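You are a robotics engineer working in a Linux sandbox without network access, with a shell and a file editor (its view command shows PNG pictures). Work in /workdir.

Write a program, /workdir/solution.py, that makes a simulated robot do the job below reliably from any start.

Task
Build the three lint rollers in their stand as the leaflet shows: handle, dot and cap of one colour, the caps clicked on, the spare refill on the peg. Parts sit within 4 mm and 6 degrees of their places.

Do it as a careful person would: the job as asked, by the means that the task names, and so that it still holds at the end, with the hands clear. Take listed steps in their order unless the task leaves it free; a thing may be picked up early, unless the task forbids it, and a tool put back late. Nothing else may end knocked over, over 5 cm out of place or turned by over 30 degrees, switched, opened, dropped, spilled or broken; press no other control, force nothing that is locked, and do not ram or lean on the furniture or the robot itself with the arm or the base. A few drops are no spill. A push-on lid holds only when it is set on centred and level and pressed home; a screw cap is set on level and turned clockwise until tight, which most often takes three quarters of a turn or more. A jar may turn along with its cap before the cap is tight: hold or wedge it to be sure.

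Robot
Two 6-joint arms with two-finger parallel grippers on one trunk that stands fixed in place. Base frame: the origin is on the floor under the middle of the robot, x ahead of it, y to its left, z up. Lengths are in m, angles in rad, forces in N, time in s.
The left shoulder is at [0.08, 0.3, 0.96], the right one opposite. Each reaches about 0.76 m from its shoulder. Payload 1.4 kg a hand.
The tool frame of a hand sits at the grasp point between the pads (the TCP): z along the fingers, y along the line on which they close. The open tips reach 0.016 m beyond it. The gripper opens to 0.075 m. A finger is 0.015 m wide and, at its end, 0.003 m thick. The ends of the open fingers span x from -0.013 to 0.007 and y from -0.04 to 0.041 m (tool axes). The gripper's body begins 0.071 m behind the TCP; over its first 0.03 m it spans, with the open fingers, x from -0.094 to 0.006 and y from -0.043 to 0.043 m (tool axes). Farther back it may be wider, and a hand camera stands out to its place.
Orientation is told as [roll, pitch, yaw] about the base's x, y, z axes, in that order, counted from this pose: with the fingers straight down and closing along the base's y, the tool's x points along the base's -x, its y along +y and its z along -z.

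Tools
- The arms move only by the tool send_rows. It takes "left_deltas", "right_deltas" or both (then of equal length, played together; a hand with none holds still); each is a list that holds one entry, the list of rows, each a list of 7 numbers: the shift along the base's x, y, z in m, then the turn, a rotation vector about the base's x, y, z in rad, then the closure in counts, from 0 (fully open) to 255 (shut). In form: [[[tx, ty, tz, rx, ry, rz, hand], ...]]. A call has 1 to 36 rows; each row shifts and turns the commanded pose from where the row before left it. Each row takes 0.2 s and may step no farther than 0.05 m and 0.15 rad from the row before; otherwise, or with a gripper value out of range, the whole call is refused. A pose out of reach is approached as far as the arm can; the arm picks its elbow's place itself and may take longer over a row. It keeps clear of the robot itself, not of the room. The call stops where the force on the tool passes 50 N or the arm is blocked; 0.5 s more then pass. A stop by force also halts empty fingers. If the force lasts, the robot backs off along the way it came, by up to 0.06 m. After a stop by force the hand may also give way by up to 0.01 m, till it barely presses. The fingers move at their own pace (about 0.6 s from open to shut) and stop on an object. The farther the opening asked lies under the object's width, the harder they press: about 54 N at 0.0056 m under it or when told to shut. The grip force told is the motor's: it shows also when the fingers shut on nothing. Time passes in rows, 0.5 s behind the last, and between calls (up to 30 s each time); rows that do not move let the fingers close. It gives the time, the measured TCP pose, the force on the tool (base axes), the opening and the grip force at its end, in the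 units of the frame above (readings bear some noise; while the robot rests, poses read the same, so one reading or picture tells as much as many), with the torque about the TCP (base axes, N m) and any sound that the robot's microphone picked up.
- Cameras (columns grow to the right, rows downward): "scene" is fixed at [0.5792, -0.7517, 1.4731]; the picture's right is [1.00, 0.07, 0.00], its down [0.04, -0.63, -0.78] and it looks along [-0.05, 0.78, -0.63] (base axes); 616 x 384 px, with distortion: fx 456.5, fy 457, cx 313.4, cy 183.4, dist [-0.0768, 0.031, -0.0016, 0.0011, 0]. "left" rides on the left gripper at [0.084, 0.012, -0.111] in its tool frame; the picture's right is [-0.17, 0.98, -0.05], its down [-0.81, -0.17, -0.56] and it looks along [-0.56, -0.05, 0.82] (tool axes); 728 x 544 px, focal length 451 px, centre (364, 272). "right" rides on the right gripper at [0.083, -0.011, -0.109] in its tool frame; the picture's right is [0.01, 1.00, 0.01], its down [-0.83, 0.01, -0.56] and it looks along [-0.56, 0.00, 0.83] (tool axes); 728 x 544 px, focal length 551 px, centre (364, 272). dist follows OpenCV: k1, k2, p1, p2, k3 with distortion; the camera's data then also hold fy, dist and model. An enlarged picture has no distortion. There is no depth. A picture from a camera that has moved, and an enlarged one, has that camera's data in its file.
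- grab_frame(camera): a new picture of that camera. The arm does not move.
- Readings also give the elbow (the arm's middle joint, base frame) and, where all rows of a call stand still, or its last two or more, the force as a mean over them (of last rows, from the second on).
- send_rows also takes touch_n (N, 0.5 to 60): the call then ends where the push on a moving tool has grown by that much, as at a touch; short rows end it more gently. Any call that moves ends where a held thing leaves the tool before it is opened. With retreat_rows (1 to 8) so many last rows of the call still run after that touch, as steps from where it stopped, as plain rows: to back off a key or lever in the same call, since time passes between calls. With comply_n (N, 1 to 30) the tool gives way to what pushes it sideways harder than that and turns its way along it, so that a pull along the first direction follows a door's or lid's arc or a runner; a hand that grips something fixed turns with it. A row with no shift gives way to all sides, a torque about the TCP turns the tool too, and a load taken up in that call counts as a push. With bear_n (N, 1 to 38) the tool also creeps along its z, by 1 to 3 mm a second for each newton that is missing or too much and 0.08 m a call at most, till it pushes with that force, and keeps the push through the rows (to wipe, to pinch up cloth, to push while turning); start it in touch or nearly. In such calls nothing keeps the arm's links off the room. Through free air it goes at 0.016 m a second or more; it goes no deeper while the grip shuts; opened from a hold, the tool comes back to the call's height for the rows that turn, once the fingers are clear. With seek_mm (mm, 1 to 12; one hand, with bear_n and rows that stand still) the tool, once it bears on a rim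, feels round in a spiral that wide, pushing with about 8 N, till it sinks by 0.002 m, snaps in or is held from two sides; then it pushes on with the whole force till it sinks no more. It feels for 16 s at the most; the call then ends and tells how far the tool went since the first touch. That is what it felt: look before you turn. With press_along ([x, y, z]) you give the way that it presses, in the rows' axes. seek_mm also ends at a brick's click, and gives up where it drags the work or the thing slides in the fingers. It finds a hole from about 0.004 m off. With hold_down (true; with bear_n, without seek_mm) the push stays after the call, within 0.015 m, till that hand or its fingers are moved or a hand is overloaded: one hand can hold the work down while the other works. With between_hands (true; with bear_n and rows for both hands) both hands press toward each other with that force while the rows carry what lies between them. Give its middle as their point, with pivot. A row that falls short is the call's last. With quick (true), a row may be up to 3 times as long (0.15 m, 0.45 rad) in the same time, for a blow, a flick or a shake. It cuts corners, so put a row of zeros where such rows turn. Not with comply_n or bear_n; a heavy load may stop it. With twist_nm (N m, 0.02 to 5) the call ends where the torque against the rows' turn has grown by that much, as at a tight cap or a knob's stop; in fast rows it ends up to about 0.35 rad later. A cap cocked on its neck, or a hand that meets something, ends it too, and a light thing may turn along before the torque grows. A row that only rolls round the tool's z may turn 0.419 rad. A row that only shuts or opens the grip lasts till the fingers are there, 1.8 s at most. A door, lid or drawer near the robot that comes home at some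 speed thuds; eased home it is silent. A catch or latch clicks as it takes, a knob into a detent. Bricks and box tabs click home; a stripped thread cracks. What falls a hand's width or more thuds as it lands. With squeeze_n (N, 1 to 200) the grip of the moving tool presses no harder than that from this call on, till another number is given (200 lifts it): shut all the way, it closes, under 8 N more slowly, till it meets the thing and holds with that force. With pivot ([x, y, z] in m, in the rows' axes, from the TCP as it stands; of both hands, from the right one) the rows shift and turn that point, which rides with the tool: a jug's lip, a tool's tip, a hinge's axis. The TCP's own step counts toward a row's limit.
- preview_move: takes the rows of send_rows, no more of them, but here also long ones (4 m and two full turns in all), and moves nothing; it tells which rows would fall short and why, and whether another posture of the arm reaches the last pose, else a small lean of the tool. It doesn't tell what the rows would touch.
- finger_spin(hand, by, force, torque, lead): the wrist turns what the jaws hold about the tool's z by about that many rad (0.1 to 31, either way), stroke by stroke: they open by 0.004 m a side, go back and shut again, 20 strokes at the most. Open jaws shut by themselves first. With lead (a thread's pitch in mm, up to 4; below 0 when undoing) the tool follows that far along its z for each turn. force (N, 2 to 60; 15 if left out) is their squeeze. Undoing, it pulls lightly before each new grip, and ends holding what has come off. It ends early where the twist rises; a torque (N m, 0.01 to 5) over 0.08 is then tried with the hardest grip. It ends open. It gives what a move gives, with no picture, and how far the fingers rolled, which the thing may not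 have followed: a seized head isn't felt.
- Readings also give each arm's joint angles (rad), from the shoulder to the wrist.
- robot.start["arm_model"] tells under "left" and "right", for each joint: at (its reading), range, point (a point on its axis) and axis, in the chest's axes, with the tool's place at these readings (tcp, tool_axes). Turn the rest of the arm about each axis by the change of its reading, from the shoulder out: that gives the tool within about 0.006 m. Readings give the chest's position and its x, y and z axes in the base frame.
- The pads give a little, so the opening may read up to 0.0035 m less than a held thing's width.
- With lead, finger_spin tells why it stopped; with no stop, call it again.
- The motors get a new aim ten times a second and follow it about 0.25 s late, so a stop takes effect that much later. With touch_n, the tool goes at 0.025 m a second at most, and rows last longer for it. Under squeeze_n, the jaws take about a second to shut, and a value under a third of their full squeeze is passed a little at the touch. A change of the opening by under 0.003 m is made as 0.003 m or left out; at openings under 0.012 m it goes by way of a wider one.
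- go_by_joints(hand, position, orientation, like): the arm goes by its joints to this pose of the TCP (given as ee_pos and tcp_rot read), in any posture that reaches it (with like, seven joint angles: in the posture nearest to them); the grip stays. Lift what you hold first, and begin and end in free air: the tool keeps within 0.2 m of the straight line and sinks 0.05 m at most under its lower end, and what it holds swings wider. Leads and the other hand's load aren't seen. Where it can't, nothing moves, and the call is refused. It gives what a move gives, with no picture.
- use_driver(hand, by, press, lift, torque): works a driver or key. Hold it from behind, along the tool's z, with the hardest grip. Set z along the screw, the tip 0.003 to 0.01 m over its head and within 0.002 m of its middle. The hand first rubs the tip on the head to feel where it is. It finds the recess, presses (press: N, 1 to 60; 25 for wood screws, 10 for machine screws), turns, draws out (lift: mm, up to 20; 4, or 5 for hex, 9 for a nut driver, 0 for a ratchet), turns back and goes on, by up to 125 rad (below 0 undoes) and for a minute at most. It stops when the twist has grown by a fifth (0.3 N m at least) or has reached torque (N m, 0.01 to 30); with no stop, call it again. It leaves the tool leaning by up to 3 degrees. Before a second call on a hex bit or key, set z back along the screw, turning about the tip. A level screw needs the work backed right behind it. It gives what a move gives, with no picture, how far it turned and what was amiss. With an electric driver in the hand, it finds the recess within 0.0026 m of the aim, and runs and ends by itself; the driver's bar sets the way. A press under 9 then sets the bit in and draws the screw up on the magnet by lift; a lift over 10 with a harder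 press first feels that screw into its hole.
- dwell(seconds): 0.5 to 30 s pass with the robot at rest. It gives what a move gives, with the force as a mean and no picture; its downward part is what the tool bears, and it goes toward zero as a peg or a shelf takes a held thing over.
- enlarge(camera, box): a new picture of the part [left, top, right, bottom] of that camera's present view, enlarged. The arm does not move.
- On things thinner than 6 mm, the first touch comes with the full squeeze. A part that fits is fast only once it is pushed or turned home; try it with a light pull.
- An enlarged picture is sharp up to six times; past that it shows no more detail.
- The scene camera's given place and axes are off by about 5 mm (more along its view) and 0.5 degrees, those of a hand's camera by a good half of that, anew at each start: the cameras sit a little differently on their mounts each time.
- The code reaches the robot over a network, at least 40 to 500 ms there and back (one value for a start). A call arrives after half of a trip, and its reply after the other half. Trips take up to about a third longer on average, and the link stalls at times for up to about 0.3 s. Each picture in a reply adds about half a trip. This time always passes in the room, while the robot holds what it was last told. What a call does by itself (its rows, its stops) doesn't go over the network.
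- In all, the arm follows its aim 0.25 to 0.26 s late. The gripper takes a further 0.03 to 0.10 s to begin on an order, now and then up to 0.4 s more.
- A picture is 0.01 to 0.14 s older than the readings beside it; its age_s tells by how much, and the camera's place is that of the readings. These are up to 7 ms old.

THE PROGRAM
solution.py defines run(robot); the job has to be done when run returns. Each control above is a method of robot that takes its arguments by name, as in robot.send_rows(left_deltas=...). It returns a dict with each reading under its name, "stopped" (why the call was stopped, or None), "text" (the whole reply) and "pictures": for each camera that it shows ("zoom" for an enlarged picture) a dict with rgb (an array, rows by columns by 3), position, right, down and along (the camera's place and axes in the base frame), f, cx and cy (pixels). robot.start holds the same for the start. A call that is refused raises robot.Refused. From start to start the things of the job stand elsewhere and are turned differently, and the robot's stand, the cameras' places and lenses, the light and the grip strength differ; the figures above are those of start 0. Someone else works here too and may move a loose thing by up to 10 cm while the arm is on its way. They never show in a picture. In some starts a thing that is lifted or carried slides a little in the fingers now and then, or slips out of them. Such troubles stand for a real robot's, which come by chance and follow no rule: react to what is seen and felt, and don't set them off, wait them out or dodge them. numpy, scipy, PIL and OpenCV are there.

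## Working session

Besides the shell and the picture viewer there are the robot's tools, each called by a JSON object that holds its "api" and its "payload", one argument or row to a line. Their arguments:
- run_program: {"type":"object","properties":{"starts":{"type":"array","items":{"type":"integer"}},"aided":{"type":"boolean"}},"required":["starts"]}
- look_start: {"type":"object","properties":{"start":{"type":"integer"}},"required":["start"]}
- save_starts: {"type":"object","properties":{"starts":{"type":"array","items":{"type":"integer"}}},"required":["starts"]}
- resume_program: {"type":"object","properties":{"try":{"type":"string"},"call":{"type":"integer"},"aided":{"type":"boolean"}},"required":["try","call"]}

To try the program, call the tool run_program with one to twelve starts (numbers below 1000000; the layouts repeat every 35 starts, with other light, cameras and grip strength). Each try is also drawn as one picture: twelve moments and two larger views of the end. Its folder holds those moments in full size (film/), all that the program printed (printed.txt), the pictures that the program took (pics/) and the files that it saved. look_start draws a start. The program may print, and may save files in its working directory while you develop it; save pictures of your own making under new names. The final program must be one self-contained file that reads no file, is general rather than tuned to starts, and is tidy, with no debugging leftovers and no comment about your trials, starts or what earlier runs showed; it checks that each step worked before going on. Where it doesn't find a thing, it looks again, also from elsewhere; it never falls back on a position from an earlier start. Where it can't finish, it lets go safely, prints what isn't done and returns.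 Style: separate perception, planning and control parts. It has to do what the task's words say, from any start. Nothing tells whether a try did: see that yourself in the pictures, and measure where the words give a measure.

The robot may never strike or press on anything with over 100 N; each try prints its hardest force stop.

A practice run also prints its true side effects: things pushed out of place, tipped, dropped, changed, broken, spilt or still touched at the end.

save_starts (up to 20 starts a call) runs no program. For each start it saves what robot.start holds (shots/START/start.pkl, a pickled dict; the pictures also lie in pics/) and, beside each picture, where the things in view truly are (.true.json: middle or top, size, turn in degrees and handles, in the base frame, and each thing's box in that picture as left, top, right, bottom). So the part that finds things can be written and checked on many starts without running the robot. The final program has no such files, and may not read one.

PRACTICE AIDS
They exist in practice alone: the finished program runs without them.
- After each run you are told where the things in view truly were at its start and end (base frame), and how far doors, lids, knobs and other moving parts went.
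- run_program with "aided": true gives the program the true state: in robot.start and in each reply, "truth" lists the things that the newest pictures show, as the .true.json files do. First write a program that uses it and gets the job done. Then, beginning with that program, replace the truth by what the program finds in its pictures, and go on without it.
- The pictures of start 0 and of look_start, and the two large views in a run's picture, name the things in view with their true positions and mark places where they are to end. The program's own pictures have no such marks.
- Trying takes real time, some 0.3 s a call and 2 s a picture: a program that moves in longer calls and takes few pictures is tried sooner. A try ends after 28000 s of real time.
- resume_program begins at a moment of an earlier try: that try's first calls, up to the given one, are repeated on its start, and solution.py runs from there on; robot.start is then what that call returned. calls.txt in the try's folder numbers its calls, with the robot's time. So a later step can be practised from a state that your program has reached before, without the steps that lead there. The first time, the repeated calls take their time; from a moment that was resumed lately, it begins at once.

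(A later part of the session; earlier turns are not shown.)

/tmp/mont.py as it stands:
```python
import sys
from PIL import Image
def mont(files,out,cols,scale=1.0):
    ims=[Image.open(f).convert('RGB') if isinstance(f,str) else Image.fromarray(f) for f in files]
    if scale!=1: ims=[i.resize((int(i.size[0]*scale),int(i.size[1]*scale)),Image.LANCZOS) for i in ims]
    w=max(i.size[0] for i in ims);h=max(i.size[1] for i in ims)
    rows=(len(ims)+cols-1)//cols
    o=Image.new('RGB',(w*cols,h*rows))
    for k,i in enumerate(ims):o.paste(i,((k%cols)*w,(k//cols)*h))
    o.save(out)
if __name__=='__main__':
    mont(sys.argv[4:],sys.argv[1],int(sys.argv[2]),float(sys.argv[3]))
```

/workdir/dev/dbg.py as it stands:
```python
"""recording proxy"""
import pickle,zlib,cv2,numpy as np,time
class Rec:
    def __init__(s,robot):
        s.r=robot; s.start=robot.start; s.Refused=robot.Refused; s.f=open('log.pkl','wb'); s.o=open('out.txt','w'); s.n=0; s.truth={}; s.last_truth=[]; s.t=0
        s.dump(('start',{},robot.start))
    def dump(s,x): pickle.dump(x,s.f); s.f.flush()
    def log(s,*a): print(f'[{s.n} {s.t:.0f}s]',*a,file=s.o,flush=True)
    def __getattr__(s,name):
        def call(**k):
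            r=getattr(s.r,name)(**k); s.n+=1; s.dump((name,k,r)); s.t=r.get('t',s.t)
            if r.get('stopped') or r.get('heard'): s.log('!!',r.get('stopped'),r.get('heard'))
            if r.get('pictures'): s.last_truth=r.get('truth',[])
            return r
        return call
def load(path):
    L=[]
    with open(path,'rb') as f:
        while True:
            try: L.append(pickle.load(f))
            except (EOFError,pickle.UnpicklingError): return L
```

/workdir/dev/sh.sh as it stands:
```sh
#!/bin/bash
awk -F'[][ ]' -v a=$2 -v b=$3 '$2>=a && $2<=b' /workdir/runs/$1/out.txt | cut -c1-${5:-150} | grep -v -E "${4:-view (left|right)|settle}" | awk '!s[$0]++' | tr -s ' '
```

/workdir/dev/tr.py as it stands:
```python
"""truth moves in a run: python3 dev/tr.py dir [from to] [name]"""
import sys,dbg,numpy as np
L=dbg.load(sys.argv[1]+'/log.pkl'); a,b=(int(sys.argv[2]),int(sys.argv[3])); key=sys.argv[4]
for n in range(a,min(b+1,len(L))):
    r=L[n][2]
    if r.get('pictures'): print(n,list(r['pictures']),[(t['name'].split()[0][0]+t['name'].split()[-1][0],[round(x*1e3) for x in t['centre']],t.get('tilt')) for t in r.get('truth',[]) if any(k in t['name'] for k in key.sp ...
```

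View /workdir/runs/017_start4/film.png

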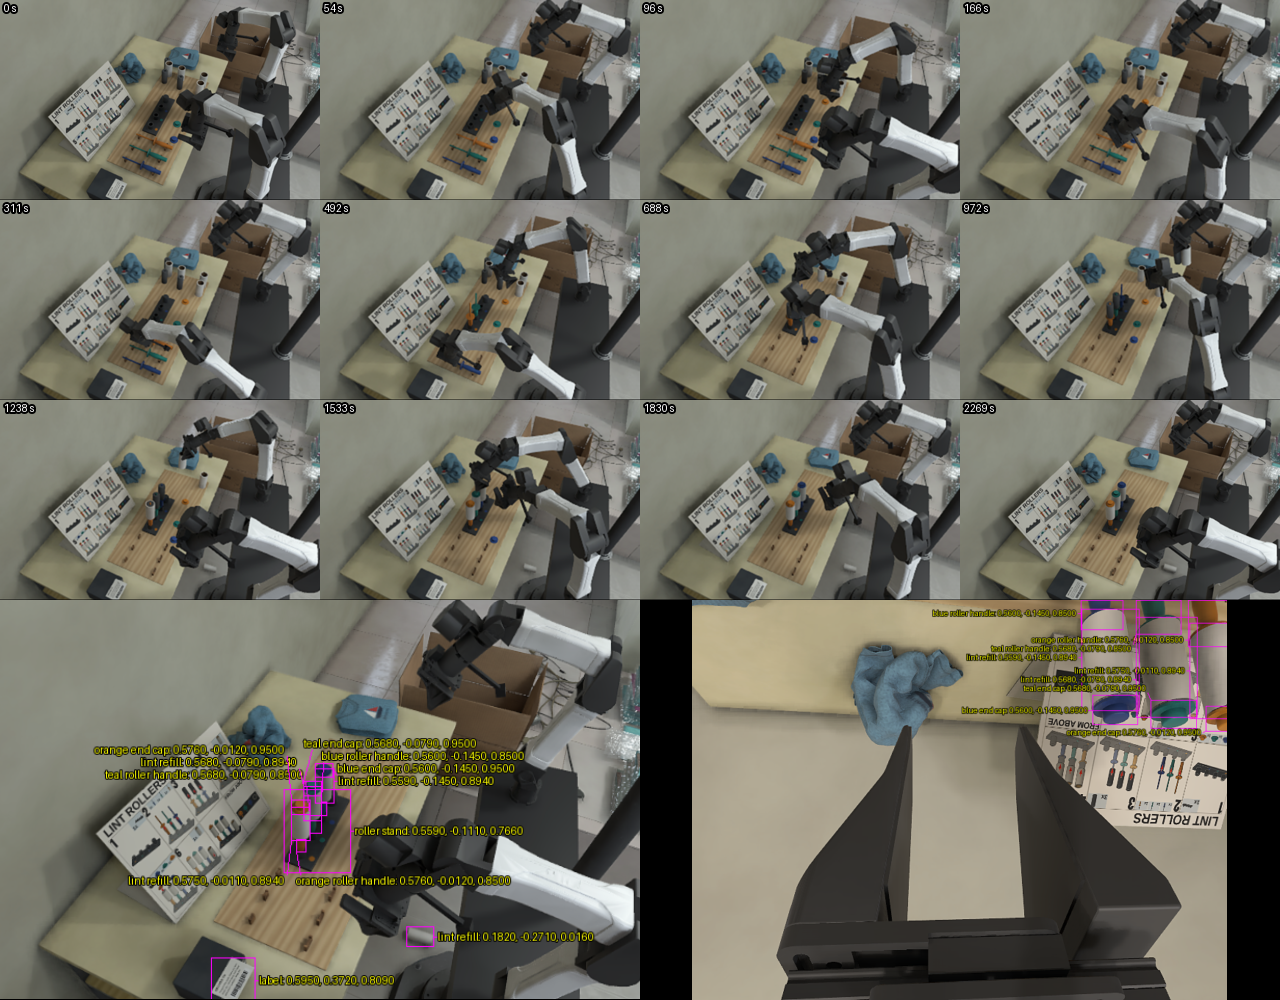

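```bash
cd /workdir && dev/sh.sh 017_start4 246 264 "xxxx" 220; python3 dev/tr.py runs/017_start4 250 345 "lint refill,roller drum" | cut -c1-260 | head -40; ls runs/017_start4/ov | sed -n 1,2p; cat dev/hook.py | head -150
```

```text
[246 719s] offset [ 7.8 4.8 15.9] sunk 87.1
[247 724s] slide [0.4 1.4 3.5] F [-1.1, -0.3, -0.3]
[248 724s] pic left h9 r4 d5 d6
[248 724s] offset [-0.1 -0.4 -0.2] sunk 103.2
[248 724s] DONE the middle drum
[248 724s] FILL the right drum
[248 724s] plan d13 right cost 1.8 take 1.7 put 0.1 pitch 42 h 33 rel 0.002 GOAL
[250 732s] travel right 1 [-1. 0. -1.9]
[252 732s] pic scene r1 r4 d13
[252 732s] pic right 
[252 732s] grasp 
[253 736s] slide [-0.4 1.5 5.9] F [-3.6, 0.0, -0.1]
[254 736s] pic right r4 d13
[257 746s] settle [ 0.7 -2.2 3.2]
[258 750s] slide [2.7 0.2 7.3] F [-3.1, 0.4, -0.1]
[259 750s] pic right r4
[261 756s] settle [-0.3 -1.4 -1.9]
[262 758s] close 0.0336 31.8
[263 763s] slide [-2.3 1.5 -9.3] F [-4.6, 0.6, -2.8]
[264 763s] pic right MISS d13:0.53
[264 763s] pic right MISS d13:0.52
[264 763s] plan d13 right cost 0.1 take None put 0.1 pitch 42 h 32 rel 0.002 GOAL
251 ['zoom'] [('rd', [621, -471, 787], 0), ('lr', [379, -405, 787], 0), ('rd', [568, -79, 894], 0), ('lr', [385, -332, 787], 0), ('rd', [577, -12, 894], 0), ('lr', [517, -419, 787], 0), ('lr', [600, -435, 787], 0)]
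252 ['right'] [('rd', [621, -471, 787], 0), ('lr', [379, -405, 787], 0), ('rd', [568, -79, 894], 0), ('lr', [385, -332, 787], 0), ('rd', [577, -12, 894], 0), ('lr', [517, -419, 787], 0), ('lr', [600, -435, 787], 0)]
254 ['right'] [('rd', [621, -471, 787], 0), ('lr', [379, -405, 787], 0), ('rd', [568, -79, 894], 0), ('lr', [385, -332, 787], 0), ('rd', [577, -12, 894], 0), ('lr', [517, -419, 787], 0), ('lr', [600, -435, 787], 0)]
259 ['right'] [('rd', [621, -471, 787], 0), ('lr', [379, -405, 787], 0), ('rd', [568, -79, 894], 0), ('lr', [385, -332, 787], 0), ('rd', [577, -12, 894], 0), ('lr', [517, -419, 787], 0), ('lr', [600, -435, 787], 0)]
264 ['right'] [('rd', [618, -469, 888], 1), ('lr', [379, -405, 787], 0), ('rd', [568, -79, 894], 0), ('lr', [385, -332, 787], 0), ('rd', [577, -12, 894], 0), ('lr', [517, -419, 787], 0), ('lr', [597, -433, 888], 1)]
266 ['right'] [('rd', [560, -145, 1013], 2), ('lr', [379, -405, 787], 0), ('rd', [568, -79, 894], 0), ('lr', [385, -332, 787], 0), ('rd', [577, -12, 894], 0), ('lr', [517, -419, 787], 0), ('lr', [520, -156, 1014], 1)]
268 ['left'] [('rd', [560, -145, 1013], 2), ('lr', [379, -405, 787], 0), ('rd', [568, -79, 894], 0), ('lr', [385, -332, 787], 0), ('rd', [577, -12, 894], 0), ('lr', [517, -419, 787], 0), ('lr', [520, -156, 1014], 0)]
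270 ['left'] [('rd', [551, -149, 1010], 6), ('lr', [379, -405, 787], 0), ('rd', [568, -79, 894], 0), ('lr', [385, -332, 787], 0), ('rd', [577, -12, 894], 0), ('lr', [517, -419, 787], 0), ('lr', [512, -160, 1007], 7)]
272 ['left'] [('rd', [551, -149, 1010], 6), ('lr', [379, -405, 787], 0), ('rd', [568, -79, 894], 0), ('lr', [385, -332, 787], 0), ('rd', [577, -12, 894], 0), ('lr', [517, -419, 787], 0), ('lr', [512, -160, 1007], 7)]
276 ['left'] [('rd', [551, -149, 1020], 6), ('lr', [379, -405, 787], 0), ('rd', [568, -79, 894], 0), ('lr', [385, -332, 787], 0), ('rd', [577, -12, 894], 0), ('lr', [517, -419, 787], 0), ('lr', [512, -161, 1017], 7)]
279 ['left'] [('rd', [332, -314, 1062], 15), ('lr', [379, -405, 787], 0), ('rd', [568, -79, 894], 0), ('lr', [385, -332, 787], 0), ('rd', [577, -12, 894], 0), ('lr', [517, -419, 787], 0), ('lr', [293, -314, 1072], 14)]
281 ['left'] [('rd', [332, -314, 1062], 15), ('lr', [379, -405, 787], 0), ('rd', [568, -79, 894], 0), ('lr', [385, -332, 787], 0), ('rd', [577, -12, 894], 0), ('lr', [517, -419, 787], 0), ('lr', [293, -314, 1072], 14)]
285 ['left'] [('rd', [332, -314, 1062], 15), ('lr', [379, -405, 787], 0), ('rd', [568, -79, 894], 0), ('lr', [385, -332, 787], 0), ('rd', [577, -12, 894], 0), ('lr', [517, -419, 787], 0), ('lr', [293, -314, 1072], 14)]
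287 ['left'] [('rd', [332, -314, 1062], 15), ('lr', [379, -405, 787], 0), ('rd', [568, -79, 894], 0), ('lr', [385, -332, 787], 0), ('rd', [577, -12, 894], 0), ('lr', [517, -419, 787], 0), ('lr', [293, -314, 1072], 14)]
289 ['left'] [('rd', [332, -314, 1062], 15), ('lr', [379, -405, 787], 0), ('rd', [568, -79, 894], 0), ('lr', [385, -332, 787], 0), ('rd', [577, -12, 894], 0), ('lr', [517, -419, 787], 0), ('lr', [293, -314, 1072], 14)]
291 ['zoom'] [('rd', [332, -314, 1062], 15), ('lr', [379, -405, 787], 0), ('rd', [568, -79, 894], 0), ('lr', [385, -332, 787], 0), ('rd', [577, -12, 894], 0), ('lr', [517, -419, 787], 0), ('lr', [293, -314, 1072], 14)]
293 ['left'] [('rd', [332, -314, 1062], 15), ('lr', [379, -405, 787], 0), ('rd', [568, -79, 894], 0), ('lr', [385, -332, 787], 0), ('rd', [577, -12, 894], 0), ('lr', [517, -419, 787], 0), ('lr', [293, -314, 1072], 14)]
295 ['left'] [('rd', [332, -314, 1062], 15), ('lr', [379, -405, 787], 0), ('rd', [568, -79, 894], 0), ('lr', [385, -332, 787], 0), ('rd', [577, -12, 894], 0), ('lr', [517, -419, 787], 0), ('lr', [293, -314, 1072], 14)]
297 ['left'] [('rd', [332, -314, 1062], 15), ('lr', [379, -405, 787], 0), ('rd', [568, -79, 894], 0), ('lr', [385, -332, 787], 0), ('rd', [577, -12, 894], 0), ('lr', [517, -419, 787], 0), ('lr', [293, -314, 1072], 14)]
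299 ['left'] [('rd', [332, -314, 1062], 15), ('lr', [379, -405, 787], 0), ('rd', [568, -79, 894], 0), ('lr', [385, -332, 787], 0), ('rd', [577, -12, 894], 0), ('lr', [517, -419, 787], 0), ('lr', [293, -314, 1072], 14)]
301 ['left'] [('rd', [332, -314, 1062], 15), ('lr', [379, -405, 787], 0), ('rd', [568, -79, 894], 0), ('lr', [385, -332, 787], 0), ('rd', [577, -12, 894], 0), ('lr', [517, -419, 787], 0), ('lr', [293, -314, 1072], 14)]
303 ['left'] [('rd', [332, -314, 1062], 15), ('lr', [379, -405, 787], 0), ('rd', [568, -79, 894], 0), ('lr', [385, -332, 787], 0), ('rd', [577, -12, 894], 0), ('lr', [517, -419, 787], 0), ('lr', [293, -314, 1072], 14)]
305 ['left'] [('rd', [332, -314, 1062], 15), ('lr', [379, -405, 787], 0), ('rd', [568, -79, 894], 0), ('lr', [385, -332, 787], 0), ('rd', [577, -12, 894], 0), ('lr', [517, -419, 787], 0), ('lr', [293, -314, 1072], 14)]
307 ['left'] [('rd', [332, -314, 1062], 15), ('lr', [379, -405, 787], 0), ('rd', [568, -79, 894], 0), ('lr', [385, -332, 787], 0), ('rd', [577, -12, 894], 0), ('lr', [517, -419, 787], 0), ('lr', [293, -314, 1072], 14)]
309 ['left'] [('rd', [332, -314, 1062], 15), ('lr', [379, -405, 787], 0), ('rd', [568, -79, 894], 0), ('lr', [385, -332, 787], 0), ('rd', [577, -12, 894], 0), ('lr', [517, -419, 787], 0), ('lr', [293, -314, 1072], 14)]
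311 ['left'] [('rd', [332, -314, 1062], 15), ('lr', [379, -405, 787], 0), ('rd', [568, -79, 894], 0), ('lr', [385, -332, 787], 0), ('rd', [577, -12, 894], 0), ('lr', [517, -419, 787], 0), ('lr', [293, -314, 1072], 14)]
313 ['left'] [('rd', [332, -314, 1062], 15), ('lr', [379, -405, 787], 0), ('rd', [568, -79, 894], 0), ('lr', [385, -332, 787], 0), ('rd', [577, -12, 894], 0), ('lr', [517, -419, 787], 0), ('lr', [293, -314, 1072], 14)]
315 ['zoom'] [('rd', [332, -314, 1062], 15), ('lr', [379, -405, 787], 0), ('rd', [568, -79, 894], 0), ('lr', [385, -332, 787], 0), ('rd', [577, -12, 894], 0), ('lr', [517, -419, 787], 0), ('lr', [293, -314, 1072], 14)]
316 ['zoom'] [('rd', [332, -314, 1062], 15), ('lr', [379, -405, 787], 0), ('rd', [568, -79, 894], 0), ('lr', [385, -332, 787], 0), ('rd', [577, -12, 894], 0), ('lr', [517, -419, 787], 0), ('lr', [293, -314, 1072], 14)]
317 ['zoom'] [('rd', [332, -314, 1062], 15), ('lr', [379, -405, 787], 0), ('rd', [568, -79, 894], 0), ('lr', [385, -332, 787], 0), ('rd', [577, -12, 894], 0), ('lr', [517, -419, 787], 0), ('lr', [293, -314, 1072], 14)]
320 ['left'] [('rd', [332, -314, 1062], 15), ('lr', [379, -405, 787], 0), ('rd', [568, -79, 894], 0), ('lr', [385, -332, 787], 0), ('rd', [577, -12, 894], 0), ('lr', [517, -419, 787], 0), ('lr', [293, -314, 1072], 14)]
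322 ['left'] [('rd', [332, -314, 1062], 15), ('lr', [379, -405, 787], 0), ('rd', [568, -79, 894], 0), ('lr', [385, -332, 787], 0), ('rd', [577, -12, 894], 0), ('lr', [517, -419, 787], 0), ('lr', [293, -314, 1072], 14)]
324 ['left'] [('rd', [332, -314, 1062], 15), ('lr', [379, -405, 787], 0), ('rd', [568, -79, 894], 0), ('lr', [385, -332, 787], 0), ('rd', [577, -12, 894], 0), ('lr', [517, -419, 787], 0), ('lr', [293, -314, 1072], 14)]
326 ['left'] [('rd', [332, -314, 1062], 15), ('lr', [379, -405, 787], 0), ('rd', [568, -79, 894], 0), ('lr', [385, -332, 787], 0), ('rd', [577, -12, 894], 0), ('lr', [517, -419, 787], 0), ('lr', [293, -314, 1072], 14)]
328 ['left'] [('rd', [332, -314, 1062], 15), ('lr', [379, -405, 787], 0), ('rd', [568, -79, 894], 0), ('lr', [385, -332, 787], 0), ('rd', [577, -12, 894], 0), ('lr', [517, -419, 787], 0), ('lr', [293, -314, 1072], 14)]
330 ['left'] [('rd', [332, -314, 1062], 15), ('lr', [379, -405, 787], 0), ('rd', [568, -79, 894], 0), ('lr', [385, -332, 787], 0), ('rd', [577, -12, 894], 0), ('lr', [517, -419, 787], 0), ('lr', [293, -314, 1072], 13)]
332 ['left'] [('rd', [332, -314, 1062], 15), ('lr', [379, -405, 787], 0), ('rd', [568, -79, 894], 0), ('lr', [385, -332, 787], 0), ('rd', [577, -12, 894], 0), ('lr', [517, -419, 787], 0), ('lr', [293, -314, 1072], 13)]
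334 ['left'] [('rd', [332, -314, 1062], 15), ('lr', [379, -405, 787], 0), ('rd', [568, -79, 894], 0), ('lr', [385, -332, 787], 0), ('rd', [577, -12, 894], 0), ('lr', [517, -419, 787], 0), ('lr', [293, -314, 1072], 13)]
336 ['left'] [('rd', [332, -314, 1062], 15), ('lr', [379, -405, 787], 0), ('rd', [568, -79, 894], 0), ('lr', [385, -332, 787], 0), ('rd', [577, -12, 894], 0), ('lr', [517, -419, 787], 0), ('lr', [293, -314, 1072], 13)]
338 ['left'] [('rd', [332, -314, 1062], 15), ('lr', [379, -405, 787], 0), ('rd', [568, -79, 894], 0), ('lr', [385, -332, 787], 0), ('rd', [577, -12, 894], 0), ('lr', [517, -419, 787], 0), ('lr', [293, -314, 1072], 13)]
0003.jpg
0005.jpg
import dbg,rj,pickle,numpy as np,cv2,os,time,traceback,resource
def run(robot,G,prepare=None):
    np.set_printoptions(suppress=True,precision=3,linewidth=220)
    r=dbg.Rec(robot); Job,Scout,Hands,Seat,D=(G[k] for k in('Job','Scout','Hands','Seat','Driver')); job=Job(r); w=job.world; os.makedirs('ov',exist_ok=True); G['print']=lambda *a:r.log('PRINT',*a); Arm=G['Arm']; length=G['length']
    nm=lambda b:b.kind[0]+str((b.slots[0]-67)//6); SN=open('snaps.pkl','wb')
    def wrap(cls,name,pre=None,post=None):
        f=cls[name] if isinstance(cls,dict) else getattr(cls,name)
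        def g(*a,**k):
            if pre: pre(*a,**k)
            x=f(*a,**k)
            if post: post(x,*a,**k)
            return x
        if isinstance(cls,dict): cls[name]=g
        else: setattr(cls,name,g)
    st={}
    def post_pic(x,p,*a): p.n=r.n; p.truth=r.last_truth
    wrap(G['Picture'],'__init__',post=post_pic)
    def pre_obs(w,p): st['m']={b:(b.misses,b.pose) for b in w.bodies}; st['q']={}; pickle.dump((p.n,rj.snap(w)),SN); SN.flush()
    wrap(G,'fit',post=lambda x,*a:st.__setitem__('f',x))
    wrap(G,'observe_body',post=lambda x,w,p,b:st['q'].__setitem__(b,st['f']))
    def true(p,b):
        T=[np.array(t['centre']) for t in p.truth if b.kind in t['name']]; c=w.place(b)[:3,3]
        e=min((c-t for t in T),key=length,default=None); return None if e is None or length(e)>.04 else e
    def post_obs(seen,w,p):
        im=cv2.cvtColor(p.rgb,cv2.COLOR_RGB2BGR).copy(); miss=[b for b in w.bodies if b.misses>st['m'][b][0]]
        mv=[f"{nm(b)}:{length((b.pose-st['m'][b][1])[:3,3])*1e3:.1f}mm,{np.degrees(G['angle_between'](b.pose[:3,2],st['m'][b][1][:3,2])):.1f}d" for b in seen if b.kind!='stand' and (length((b.pose-st['m'][b][1])[:3,3])>.0025 or G['angle_between'](b.pose[:3,2],st['m'][b][1][:3,2])>.04)]
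        for b in seen+miss:
            P=w.place(b); o=G['Outline'](p,b.shape,P,w.scale,G['screens_for'](w,p,P,b.shape,b),8)
            for u in o.pixels: cv2.circle(im,tuple(np.round(u*16).astype(int)),12 if b in seen else 24,(255,0,255) if b in seen else (0,0,255),-1,cv2.LINE_AA,4)
        cv2.putText(im,f'{p.n} {p.camera}',(5,25),0,.9,(0,255,255),2); cv2.imwrite(f'ov/{p.n:04d}.jpg',im); te=[]
        for b in seen:
            if isinstance(b.carrier,Arm) and b.carrier.side!=p.camera and st.get('seat'):
                e,f=true(p,b),true(p,st['seat'].base(w))
                if e is not None and f is not None: te=['err',((e-f)[:2]*1e3).round(1)]
        r.log('   pic',p.camera,' '.join(map(nm,seen)),*(['MISS',*[f"{nm(b)}:{st['q'][b].quality:.2f}" for b in miss]] if miss else []),*(['MOVED',*mv] if mv else []),*te)
    wrap(G,'observe',pre_obs,post_obs)
    pit=lambda T:np.degrees(np.arctan2(-T[2,2],-T[2,0]))
    def post_plan(c,w,parts,goal):
        pickle.dump((-r.n,rj.snap(w)),SN); SN.flush()
        r.log('  plan',f"{nm(c.body)} {c.arm.side} cost {c.cost:.1f} take {c.take and round(float(c.take.cost),1)} put {c.put.cost:.1f} pitch {pit(c.put.part@c.grip.tool):.0f} h {c.grip.tool[2,3]*1e3:.0f} rel {c.put.release} {'GOAL' if c.put.station is goal else 'AIR' if c.put.station.in_air else 'TABLE'}" if c.arm else 'NONE')
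    wrap(G,'plan_next',post=post_plan)
    wrap(G,'plan_path',post=lambda x,*a:x or (r.log('  NOPATH',a[1].side,a[2]),pickle.dump((-r.n,rj.snap(w)),SN)))
    def post_view(x,w,a,t,turn,**k):
        if x is None: return r.log('  NOVIEW',a.side)
        d=t-(a.tool(x)@a.mount)[:3,3]; r.log(f'    view {a.side} head {np.degrees(np.arctan2(d[1],d[0])):.0f} elev {np.degrees(np.arcsin(-d[2]/length(d))):.0f} d {length(d):.2f}')
    wrap(G,'plan_view',post=post_view)
    wrap(G,'find_parts',post=lambda x,*a:r.log('found',' '.join(f'{nm(b)}{w.place(b)[:3,3]}' for b in w.carried(None)),'missing',G['missing_kinds'](w),'scale',round(w.scale,3)))
    def pre_fill(s,seat): st['seat']=seat; st['was']=seat.done; seat.done or r.log('FILL',seat.name)
    wrap(Job,'fill',pre_fill,lambda x,s,seat:st['was'] or r.log('DONE' if seat.done else 'FAILED',seat.name))
    for C,ns in((Hands,('grasp','set_down','hand_over','press_again','line_up','put_away','let_go')),(Scout,('is_there','search')),(Job,('review',))):
        for n in ns: wrap(C,n,lambda s,*a,n=n:r.log('  '+n,nm(a[0]) if n=='is_there' else ''))
    wrap(Hands,'enter',post=lambda x,s,seat,c,a:r.log('  enter','ok' if x else 'NOTIN',*a*1e3)); wrap(Hands,'click_on',post=lambda x,*a:x or r.log('  NOCLICK'))
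    wrap(Seat,'offset',post=lambda x,s,*a:r.log('    offset',(np.array(x)*1e3).round(1),'sunk',round((s.entry(w)-x[2])*1e3,1)))
    err=lambda a,T:((a.tool()-T)[:3,3]*1e3).round(1)
    wrap(D,'settle',post=lambda x,s,a,T,*k:r.log('    settle',err(a,T)))
    wrap(D,'slide',post=lambda x,s,a,T,*k:r.log('    slide',err(a,T),'F',s.reply[a.side+'_ft_force']))
    wrap(D,'travel',post=lambda x,s,a,p,*k:r.log('    travel',a.side,len(p),err(a,a.tool(p[-1])),*(['FAR'] if length(err(a,a.tool(p[-1])))>14 else [])))
    wrap(D,'press',post=lambda x,s,a,T,F,*k,**kk:r.log('    press',F,err(a,T),'F',s.reply[a.side+'_ft_force']))
    wrap(D,'close',post=lambda x,s,a,F:r.log('    close',a.opening,s.reply[a.side+'_grasp_force']))
    t0=time.time(); c0=time.process_time()
    try:
        if prepare: prepare(job,r)
        job.run()
    except BaseException: r.log('CRASH',traceback.format_exc()); raise
    finally: r.log('END real',round(time.time()-t0),'cpu',round(time.process_time()-c0),'done',sum(s.done for s in job.seats),'MB',resource.getrusage(0).ru_maxrss//1024)
```

```bash
cd /workdir && R=runs/017_start4/ov; python3 dev/mont.py /tmp/m1.png 3 0.7 $R/0251.jpg $R/0254.jpg $R/0259.jpg $R/0264.jpg $R/0268.jpg $R/0272.jpg; cat dev/src/d_planning.py
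```

```text
# ======================================================================================================
# Planning
# ======================================================================================================

FAR = 0.03  # clearances beyond this do not matter
LEVERS = np.array([0.55, 0.55, 0.45, 0.28, 0.25, 0.15])  # how far each joint moves the hand per radian


class Solids:
    """Things to keep clear of. Each is a box with rounded upright edges and a padding."""

    def __init__(self):
        self.items = []

    def add(self, frame, half, radius=0.0, padding=0.0):
        extent = abs(frame[:3, :3]) @ (half + radius * (X + Y)) + padding + FAR
        self.items.append((frame, half, radius, padding, frame[:3, 3] - extent, frame[:3, 3] + extent))

    def add_box(self, frame, low, high):
        self.add(frame @ pose(np.add(low, high) / 2), np.subtract(high, low) / 2)

    def add_hull(self, frame, hull):
        for x, y, bottom, top, radius in hull:
            self.add(frame @ pose((x, y, (bottom + top) / 2)), (top - bottom) / 2 * Z, radius)
        return self

    def add_balls(self, balls):
        for ball in balls:
            self.add(pose(ball[:3]), np.zeros(3), padding=ball[3])
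        return self

    def clearance(self, balls):
        """The least gap for each set of balls."""
        flat = np.ascontiguousarray(balls.reshape(-1, 4).T)
        gaps = np.full(flat.shape[1], FAR)
        lows, highs = flat[:3] - flat[3], flat[:3] + flat[3]
        lowest, highest = lows.min(axis=1, initial=np.inf), highs.max(axis=1, initial=-np.inf)
        for frame, half, radius, padding, low, high in self.items:
            if (highest < low).any() or (lowest > high).any():
                continue
            near = np.flatnonzero(((highs > low[:, None]) & (lows < high[:, None])).all(axis=0))
            if len(near):
                out = abs(local(frame, flat[:3, near].T)) - half
                side = length(np.maximum(out[:, :2], 0)) + np.minimum(out[:, :2].max(axis=1), 0) - radius
                gap = np.hypot(side.clip(0), out[:, 2].clip(0)) + np.maximum(side, out[:, 2]).clip(None, 0)
                gaps[near] = np.minimum(gaps[near], gap - padding - flat[3, near])
        return gaps.reshape(balls.shape[:-1]).min(axis=-1)


# In the board's frame: the handles' rests, and zones round the board in which other things stand.
RESTS = [(-0.049 + along, 0.178 + 0.072 * k, half_width) for k in range(3)
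         for along, half_width in ((-0.067, 0.019), (0.083, 0.012))]
KEEP_OUT = [((0.14, -0.07, 0), (0.6, 0.6, 0.1)), ((0.17, -0.07, 0), (0.6, 0.6, 0.35)), ((-0.06, 0.40, 0), (0.2, 0.7, 0.09)),
            ((0.21, -0.4, 0), (0.6, 0, 0.09)), ((-0.17, -0.7, 0), (0.2, -0.40, 0.04)), ((0.44, -1, 0), (0.6, 1, 1))]
TRUNK = [((-0.3, -0.45, 0), (0.2, 0.45, 0.89)), ((-0.3, -0.1, 0), (0.06, 0.1, 2))]


def surroundings(world, without=()):
    """Everything that is not in a hand."""
    solids = Solids()
    for low, high in TRUNK:
        solids.add_box(np.eye(4), low, high)
    if world.stand is None:
        lowest = min(arm.tool()[2, 3] for arm in world.arms.values())
        solids.add_box(np.eye(4), (0, -2, 0), (2, 2, min(lowest, TRUNK[0][1][2] + 0.05) - 0.05))
        return solids
    frame, scale = world.board, world.scale
    solids.add_box(frame, (-1, -2, -0.5), (1, 2, 0.1 if world.searching else -BOARD_THICKNESS))
    solids.add_box(frame, (*BOARD[0] * scale, -0.1), (*BOARD[1] * scale, 0))
    solids.add(world.stand.pose @ pose(PLATE.centre * scale), PLATE.half * scale)
    for x, y, half_width in np.array(RESTS) * scale:
        solids.add_box(frame, (x - 0.005, y - half_width, 0), (x + 0.005, y + half_width, 0.026 * scale))
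    for low, high in KEEP_OUT:
        solids.add_box(frame, low, high)
    for body in world.present():
        if body not in without and not isinstance(body.carrier, Arm):
            solids.add_hull(world.place(body), body.shape.hull * scale)
    return solids


def part_balls(hull):
    """Balls that cover a part's cylinders."""
    balls = []
    for _, _, bottom, top, radius in hull:
        if top - bottom > 6 * radius:
            balls.append(np.linspace((0, 0, bottom + radius / 2, radius), (0, 0, top - radius / 2, radius), 7))
        else:
            around = rotation(np.outer(np.arange(8) * np.pi / 4, Z)) @ X * (radius - 0.003)
            for height in np.linspace(bottom + 0.002, top - 0.002, 1 + int((top - bottom) / 0.03 + 0.7)):
                balls.append(np.c_[around + height * Z, np.full(8, 0.004)])
    return np.concatenate(balls)


def occupied(world, arm, q, opening=None, loaded=True):
    """Balls that fill the arm, its hand and what it holds in these postures."""
    hand = hand_balls(arm.opening if opening is None else opening, arm.bracket)
    for body in world.carried(arm) if loaded else ():
        hand = np.r_[hand, move_balls(body.pose, part_balls(body.shape.hull * world.scale))]
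    return arm.balls(q, hand)


def envelope(world, arm, q):
    """A few large balls that contain the same."""
    hand = [(-0.01, 0, -0.015, 0.05), (-0.045, 0, -0.075, 0.072), (-0.044, 0, -0.16, 0.05),
            (*arm.bracket[:3, 3], 0.04)]
    hand += [(*body.pose[:3, 3], body.shape.reach) for body in world.carried(arm)]
    return arm.balls(q, np.array(hand)).reshape(-1, 4)


def strain(arm, q):
    """A cost that grows toward the joints' ends, the straight elbow and the wrist's singular posture."""
    kinematics = arm.kinematics
    low, high = kinematics.low + [0, 0, 0, 0, 0.15, 0], kinematics.high - [0, 0, 0.3, 0, 0.15, 0]
    low[2] = kinematics.straight + 0.25
    room = np.nan_to_num(np.minimum(q - low, high - q))
    cost = 2 * np.exp(-room.clip(0) / 0.12).sum(axis=-1) + 2 * np.exp(-room[..., 2].clip(0) / 0.25)
    return np.where(room.min(axis=-1) > 0.05, cost, np.inf)


def tightness(clearance):
    """A cost that grows as a gap closes."""
    return np.where(clearance > -0.003, 6 * np.maximum(1 - clearance / 0.012, 0) ** 3, np.inf)


@dataclass
class Grip:
    """A way to hold a part, whichever way round its axis the hand comes."""
    tool: np.ndarray  # in the part's frame
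    width: float
    cost: float = 0.0
    gap: float = 0.008  # between each open finger and the part
    sink: float = 0.0  # how much lower the hand goes at last, to touch down on the part
    margin: float = 0.0015  # that the open hand has to keep from the part


def grips_for(kind, scale):
    """Each grip has the part's axis cross a point of the pads at some height and pitch (lengths in mm)."""
    grips, full_width = [], 2 * SHAPES[kind].radius / MM
    for pitch in np.arange(-180, 180, 3 if kind in ("handle", "cap") else 6) * DEG:
        if kind == "handle":  # by its rod
            choices = [((-2, 0, 5), height, 7.3, height / 80) for height in (15, 26, 42, 62)]
        elif kind == "cap" and np.sin(pitch) > 0.4:  # by its knob, with the tips on its disc
            choices = [((0, 0, 8), -2 + 8 * np.sin(pitch) + 6 * abs(np.cos(pitch)), 24, 0, 0.005, 0.005)]
        elif kind == "cap":  # from its underside, by the rim
            choices = [((0, 0, 11), -6.3, full_width, 1)] if np.sin(pitch) < -0.6 else []
        else:
            awkward = min((pitch - 0.6) ** 2, 1)
            choices = [((-2, 0, 4), height, full_width, awkward + (height < 20) / 4) for height in (32, 14, -14, -32)]
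        for crossing, height, width, *traits in choices:
            tool = pose(height * scale * MM * Z, hand_axes(0.0, pitch)) @ pose(-np.array(crossing) * MM)
            grips.append(Grip(tool, width * scale * MM, *traits))
    return grips


@dataclass
class Station:
    """A place where a part is taken or let go."""
    pose: np.ndarray
    height: float  # how far the hand has to rise to be free
    releases: tuple = (0.0,)  # heights at which the part may be let go
    either_end: bool = False
    pressed: bool = False
    in_air: bool = False


def resting_station(body, place, either_end=False):
    if abs(place[2, 2]) < 0.7:
        level = unit(np.cross(Z, place[:3, 2]))
        return Station(pose(place[:3, 3], np.c_[np.cross(level, place[:3, 2]), level, place[:3, 2]]), 0.06)
    return Station(place, min(0.035 + 1.6 * body.shape.top, 0.11), either_end=either_end)


@dataclass(eq=False)
class Seat:
    """Where one part belongs. Lengths are in mm at the kit's nominal size."""
    name: str
    kind: str
    middle: np.ndarray  # of the seated part, in the frame of the stand or of its handle
    travel: float  # from the first touch till it is home
    dot: int = None  # whose colour the part has to have
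    handle: "Seat" = None
    after: "Seat" = None
    part: Body = None
    tried: bool = False
    done: bool = False

    def base(self, world):
        return self.handle.part if self.handle else world.stand

    def place(self, world):
        return world.place(self.base(world)) @ pose(self.middle * MM * world.scale)

    def entry(self, world):
        """How high over its place the part first touches."""
        return self.travel * MM * world.scale

    def mouth(self, world):
        """Where the part's lower end is then."""
        return (self.place(world) @ (0, 0, self.entry(world) - SHAPES[self.kind].top * world.scale, 1))[:3]

    def offset(self, world, body):
        """From where the part's lower end belongs to where it is, in the seat's axes."""
        place = invert(self.place(world)) @ world.place(body)
        return place[:3, 3] + (Z - place[:3, 2] * np.sign(place[2, 2])) * body.shape.top * world.scale

    def holds(self, world, body, beside=0.004, above=0.003):
        """Whether the part is down on the seat."""
        offset = self.offset(world, body)
        return length(offset[:2]) < beside and offset[2] < above

    def station(self, world):
        if self.kind == "handle":
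            return Station(self.place(world), 0.1, (0.002, 0.01))
        if self.kind == "cap":
            return Station(self.place(world), 0.035, pressed=True)
        releases = (0.002, 0.012, 0.025, 0.045) if self.handle else (0.002, 0.012, 0.025)
        return Station(self.place(world), self.entry(world) + 0.022, releases, either_end=True)


def leaflet_steps():
    """The seats in the order in which the leaflet fills them."""
    handles, drums, refills, caps = [], [], [], []
    for dot, where in enumerate(("left", "middle", "right")):
        handle = Seat(f"the {where} handle", "handle", SOCKETS[dot] + (PLATE_TOP + 100) * Z, SOCKET_TOP - PLATE_TOP, dot)
        handles.append(handle)
        drums.append(Seat(f"the {where} drum", "drum", (FLANGE_TOP + 48) * Z, 100 - FLANGE_TOP, None, handle, handle))
        refills.append(Seat(f"the {where} refill", "refill", (FLANGE_TOP + 48) * Z, 96, None, handle, drums[-1]))
        caps.append(Seat(f"the {where} cap", "cap", (107.7 - CAP_DEPTH) * Z, CAP_DEPTH, dot, handle, refills[-1]))
    spare = Seat("the spare refill", "refill", PEG + (PLATE_TOP + 48) * Z, PEG_TOP - PLATE_TOP)
    return handles + drums + refills + caps + [spare]


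@dataclass
class Stroke:
    """How the hand comes down to a station and goes up again."""
    cost: float
    station: Station = None
    part: np.ndarray = None  # the station's pose, spun and turned over as the hand has the part
    up: np.ndarray = None
    release: float = 0.0
    opening: float = FULL_OPENING
    postures: np.ndarray = None  # from the lowest to the highest

    def part_at(self, place):
        """The part's planned pose, brought to a place that has been measured since."""
        axis = place[:3, 2] * np.sign(place[:3, 2] @ self.part[:3, 2])
        return aligned(pose(place[:3, 3], self.part[:3, :3]), axis)


SPINS = pose(axes=rotation(np.outer(np.arange(0, 360, 7.5) * DEG, Z)))
FINGER_GAPS = {np.inf: 0.0, 0.004: 2.5}  # limits on a grip's gap, and the cost of each


def plan_strokes(world, arm, body, grips, station, solids):
    """For each grip, the best stroke at the station."""
    if not grips:
        return []
    parts = station.pose @ (np.r_[SPINS, END_OVER_END @ SPINS] if station.either_end else SPINS)
    tools = parts @ np.array([grip.tool for grip in grips])[:, None]
    ups = -tools[..., :3, 2] if station.in_air else unit(Z - tools[..., :3, 1] * tools[..., 2:3, 1])
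    leans = (1 - ups[..., 2]) * (not station.in_air)
    levels = np.r_[station.releases, np.linspace(station.releases[-1], station.height, 4)[1:]]
    usable = (leans < 0.2) & np.isfinite(strain(arm, arm.solve(tools)))
    itself = Solids().add_hull(station.pose, body.shape.hull * world.scale)
    strokes = [Stroke(np.inf)] * len(grips)
    for index, (gap, gap_cost) in itertools.product(np.flatnonzero(usable.any(axis=1)), FINGER_GAPS.items()):
        if strokes[index].cost < gap_cost:
            continue
        opening = grips[index].width + 2 * min(gap, grips[index].gap)
        part, tool, up, lean = (values[usable[index]] for values in (parts, tools[index], ups[index], leans[index]))
        line = shifted(tool[:, None], levels[:, None] * up[:, None])
        q = np.nan_to_num(arm.solve(line))
        balls = occupied(world, arm, q, opening, loaded=False)
        room = solids.clearance(np.concatenate([balls, move_balls(line, THROAT_BALLS)], axis=-2))
        costs = gap_cost + strain(arm, q) + tightness(room)
        costs[itself.clearance(balls) < grips[index].margin] = np.inf
        costs = np.maximum.accumulate(costs[:, ::-1], axis=1)[:, ::-1][:, :len(station.releases)]
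        costs += np.square(station.releases) / 0.025 ** 2
        costs += (10 * lean + 0.3 * (q[:, 0, 4] - np.pi / 2) ** 2 + 0.1 * q[:, 0, 5] ** 2)[:, None]
        for posture in arm.shunned:
            costs += 2 * np.exp(-(length((q[:, :1] - posture) * LEVERS) / 0.08) ** 2)
        if station.pressed:
            costs += 4 * length(tool[:, None, :2, 2]) ** 4
        best, release = np.unravel_index(costs.argmin(), costs.shape)
        if costs[best, release] < strokes[index].cost:
            strokes[index] = Stroke(costs[best, release], station, part[best], up[best], station.releases[release],
                                    opening, q[best])
    return strokes


@dataclass
class Carry:
    """One arm takes a part, unless it holds it already, and lets it go elsewhere."""
    cost: float
    body: Body = None
    arm: Arm = None
    grip: Grip = None
    take: Stroke = None
    put: Stroke = None


def plan_takes(world, body, station, arms, solids):
    """All the ways to begin a carry at the station, or with the part in hand if there is no station."""
    if station is None:
        return [Carry(0.0, body, body.carrier, Grip(invert(body.pose), body.carrier.opening, margin=-0.004))]
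    grips = grips_for(body.kind, world.scale)
    return [Carry(grip.cost + take.cost, body, arm, grip, take) for arm in arms
            for grip, take in zip(grips, plan_strokes(world, arm, body, grips, station, solids)) if take.cost < np.inf]


def plan_carry(world, body, takes, goal, solids):
    """The cheapest way to end one of these carries at the goal."""
    best = Carry(np.inf)
    for arm in world.arms.values():
        begun = [carry for carry in takes if carry.arm is arm and carry.cost < best.cost]
        for carry, put in zip(begun, plan_strokes(world, arm, body, [carry.grip for carry in begun], goal, solids)):
            if carry.cost + put.cost < best.cost:
                best = replace(carry, cost=carry.cost + put.cost, put=put)
    return best


def plan_takeover(world, body, station, goal, giver, posture):
    solids = surroundings(world, [body]).add_balls(occupied(world, giver, posture, 0.03, loaded=False))
    takes = plan_takes(world, body, station, [world.other(giver)], solids)
    return plan_carry(world, body, takes, goal, surroundings(world, [body]))


def between_arms(world):
    return np.mean([arm.kinematics.points[1] for arm in world.arms.values()], axis=0) + (0.35, 0, 0.09)


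def free_spots(world, body, solids):
    """Stations on the board where the part can be stood, those between the arms first."""
    grid = np.mgrid[tuple(slice(low + 0.035, high - 0.035, 0.01) for low, high in BOARD.T * world.scale)]
    spots = transform(world.board, np.pad(grid.reshape(2, -1).T, ((0, 0), (0, 1))))
    spots[:, 2] = world.support_height(spots)
    ring = np.r_[rotation(np.outer(np.arange(12) * np.pi / 6, Z)) @ X * 0.04, [np.zeros(3)]] + 0.015 * Z
    spots = spots[solids.clearance(np.pad(spots[:, None] + ring, ((0, 0), (0, 0), (0, 1)))) > 0.011]
    while len(spots) and body.kind != "handle":
        spot = spots[length(spots - between_arms(world)).argmin()]
        spots = spots[length(spots - spot) > 0.07]
        yield resting_station(body, pose(spot + body.shape.top * world.scale * Z), body.kind != "cap")


def passing_places(world):
    """Stations in the air where a part can go from hand to hand."""
    for tilt, ahead in itertools.product((0, 45, -45, 90, -90, 135, -135, 180), (0.05, 0.12)):
        yield Station(pose(between_arms(world) + ahead * X, rotation(tilt * DEG * X)), 0.06, in_air=True)


REGRIP_COST = 3.0
GOOD_ENOUGH = 5.5


def plan_route(world, body, goal, regrip=True, ignored=()):
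    """The first carry of the cheapest way to the goal, straight or with one change of grip."""
    solids = surroundings(world, [body, *ignored])
    held = isinstance(body.carrier, Arm)
    source = None if held else resting_station(body, world.place(body))
    arms = [body.carrier] if held else world.arms.values()
    takes = plan_takes(world, body, source, arms, solids)
    best = plan_carry(world, body, takes, goal, solids)
    spots = itertools.islice(free_spots(world, body, solids), 10)
    for station in itertools.chain(spots, passing_places(world)) if regrip else ():
        if best.cost < GOOD_ENOUGH:
            break
        first = plan_carry(world, body, takes, station, solids)
        first.cost += REGRIP_COST + station.in_air * (1 if body.kind == "handle" else 3)
        if first.cost < best.cost:
            if station.in_air:
                first.cost += plan_takeover(world, body, station, goal, first.arm, first.put.postures[0]).cost
            else:
                retakes = plan_takes(world, body, station, world.arms.values(), solids)
                first.cost += plan_carry(world, body, retakes, goal, solids).cost
            best = min(best, first, key=lambda carry: carry.cost)
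    return best


def plan_clearing(world, body, goal):
    """The route that the part would have but for its neighbours, and a carry that takes one of these away."""
    others = [other for other in world.carried(None) if other not in (body, world.stand)]
    route, best = plan_route(world, body, goal, ignored=others), Carry(np.inf)
    for other in others if route.arm else ():
        swept = occupied(world, route.arm, route.take.postures, route.take.opening)
        if Solids().add_hull(other.pose, other.shape.hull * world.scale).clearance(swept).min() < 0.005:
            solids = surroundings(world, [other])
            takes = plan_takes(world, other, resting_station(other, other.pose), world.arms.values(), solids)
            spots = [spot for spot in free_spots(world, other, solids) if length((spot.pose - body.pose)[:3, 3]) > 0.24]
            best = min([best] + [plan_carry(world, other, takes, spot, solids) for spot in spots[:5]],
                       key=lambda carry: carry.cost)
    return route, best


def plan_parking(world, body, origin):
    """A carry that puts the held part down on a free spot, or else where it came from."""
    solids = surroundings(world, [body])
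    takes = plan_takes(world, body, None, [body.carrier], solids)
    spots = itertools.islice(free_spots(world, body, solids), 20)
    carries = [plan_carry(world, body, takes, spot, solids) for spot in (*spots, origin)]
    return min(carries, key=lambda carry: carry.cost + REGRIP_COST * (carry is carries[-1]))


def plan_next(world, parts, goal):
    """The carry to do next so that one of these parts gets to the goal."""
    best = min((plan_route(world, part, goal, regrip=False) for part in parts), key=lambda carry: carry.cost)
    if best.cost > GOOD_ENOUGH:
        best = min((plan_route(world, part, goal) for part in parts), key=lambda carry: carry.cost)
    for part in parts:
        if best.cost > GOOD_ENOUGH + REGRIP_COST and part.carrier is None:
            route, clearing = plan_clearing(world, part, goal)
            if route.cost + clearing.cost + 1 < best.cost:
                return clearing
    if best.arm is None:  # lying parts roll aside when a finger comes between them
        lying = [part for part in world.carried(None) if abs(part.pose[2, 2]) < 0.5]
        best = min((plan_route(world, part, goal, ignored=lying) for part in parts), key=lambda carry: carry.cost)
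    return best


def plan_path(world, arm, goal, berth):
    """Postures that lead to the goal. Trees grow at random from both ends till they meet; then detours are cut."""
    other = world.other(arm)
    solids = surroundings(world).add_balls(occupied(world, other, other.joints) + [0, 0, 0, 0.008])
    ends = np.array([arm.joints, goal])
    gaps = solids.clearance(occupied(world, arm, ends))
    random = np.random.default_rng(0)

    def advance(a, b):
        """The farthest free posture on the way from a to b, and whether that is b."""
        q = np.linspace(a, b, 2 + int(length((b - a) * LEVERS) / 0.012))
        needed = (gaps - 0.3 * abs(gaps) - 0.002 + 0.1 * length((q[:, None] - ends) * LEVERS)).min(axis=1)
        blocked = np.flatnonzero(solids.clearance(occupied(world, arm, q)) < np.minimum(needed, berth))
        return (q[max(blocked[0] - 2, 0)], False) if len(blocked) else (b, True)

    def extend(tree, target):
        branch = min(tree, key=lambda path: length((path[-1] - target) * LEVERS))
        tip, reached = advance(branch[-1], target)
        tree.append(branch + [tip])
        return reached

    trees = [[[q]] for q in ends]
    met = extend(trees[0], goal)
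    for turn in range(600):
        if met:
            break
        root, share = ends[turn % 2], random.random() ** 2
        raised = shifted(arm.tool(root + share * (ends[1 - turn % 2] - root)), random.normal((-0.02, 0, 0.08), 0.04))
        target = arm.solve(raised) + random.normal(0, 0.4, 6) * turn / 600
        if np.isfinite(strain(arm, target)):
            extend(trees[turn % 2], target)
            met = extend(trees[1 - turn % 2], trees[turn % 2][-1][-1])
    if not met:
        return None
    nodes, path = trees[0][-1][1:] + trees[1][-1][::-1], [arm.joints]
    while nodes:
        farthest = next((k for k in reversed(range(len(nodes))) if advance(path[-1], nodes[k])[1]), 0)
        path, nodes = path + [nodes[farthest]], nodes[farthest + 1:]
    return path[1:]


def resting_posture(arm):
    """Drawn back and raised at the arm's own side."""
    return arm.solve(pose(arm.kinematics.points[1] + (0.27, 0, 0.13), hand_axes(0.0, 1.0)))


CLEAR_OF_FINGERS = 0.18  # how far from a picture's middle a target is best seen


def plan_view(world, arm, target, turn, elevation, distance, roll=0.0, reserved=()):
    """A posture whose camera sees the target freely, as nearly as can be from the wished direction."""
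    other, towards = world.other(arm), target - arm.kinematics.points[0]
    grid = np.meshgrid(np.arange(-120, 121, 12) * DEG, np.arange(10, 90, 10) * DEG, distance * np.array([0.75, 1, 1.3]),
                       (-0.12, 0, 0.2))
    headings, elevations, distances, nods = (values.ravel() for values in grid)
    eyes = target - distances[:, None] * hand_axes(headings, elevations)[..., 2]
    cameras = pose(eyes, hand_axes(headings, elevations + nods - CLEAR_OF_FINGERS) @ rotation((np.pi / 2 + roll) * Z))
    q = arm.solve(cameras @ invert(arm.mount))
    costs = (strain(arm, q) + 3 * (elevations - elevation) ** 2 + 6 * np.log(distances / distance) ** 2 + 8 * nods ** 2
             + 0.5 * length((q - arm.joints) * LEVERS))
    costs += 2 * wrapped(headings - np.arctan2(towards[1], towards[0]) - turn) ** 2
    order = np.argsort(costs)[:np.isfinite(costs).sum()]
    postures = np.array([other.joints, *reserved])
    free = surroundings(world).add_balls(envelope(world, other, postures)).clearance(occupied(world, arm, q[order]))
    sight = np.linspace(eyes[order], target + 0.04 * unit(eyes[order] - target), 25, axis=1)
    screens = surroundings(world).add_balls(occupied(world, other, postures[-1], loaded=False))
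    seen = screens.clearance(np.pad(sight, ((0, 0), (0, 0), (0, 1)))) > 0.008
    ranking = np.where(free > 0.025, costs[order] + 5 * ~seen, np.inf)
    return q[order[ranking.argmin()]] if np.isfinite(ranking).any() else None
```

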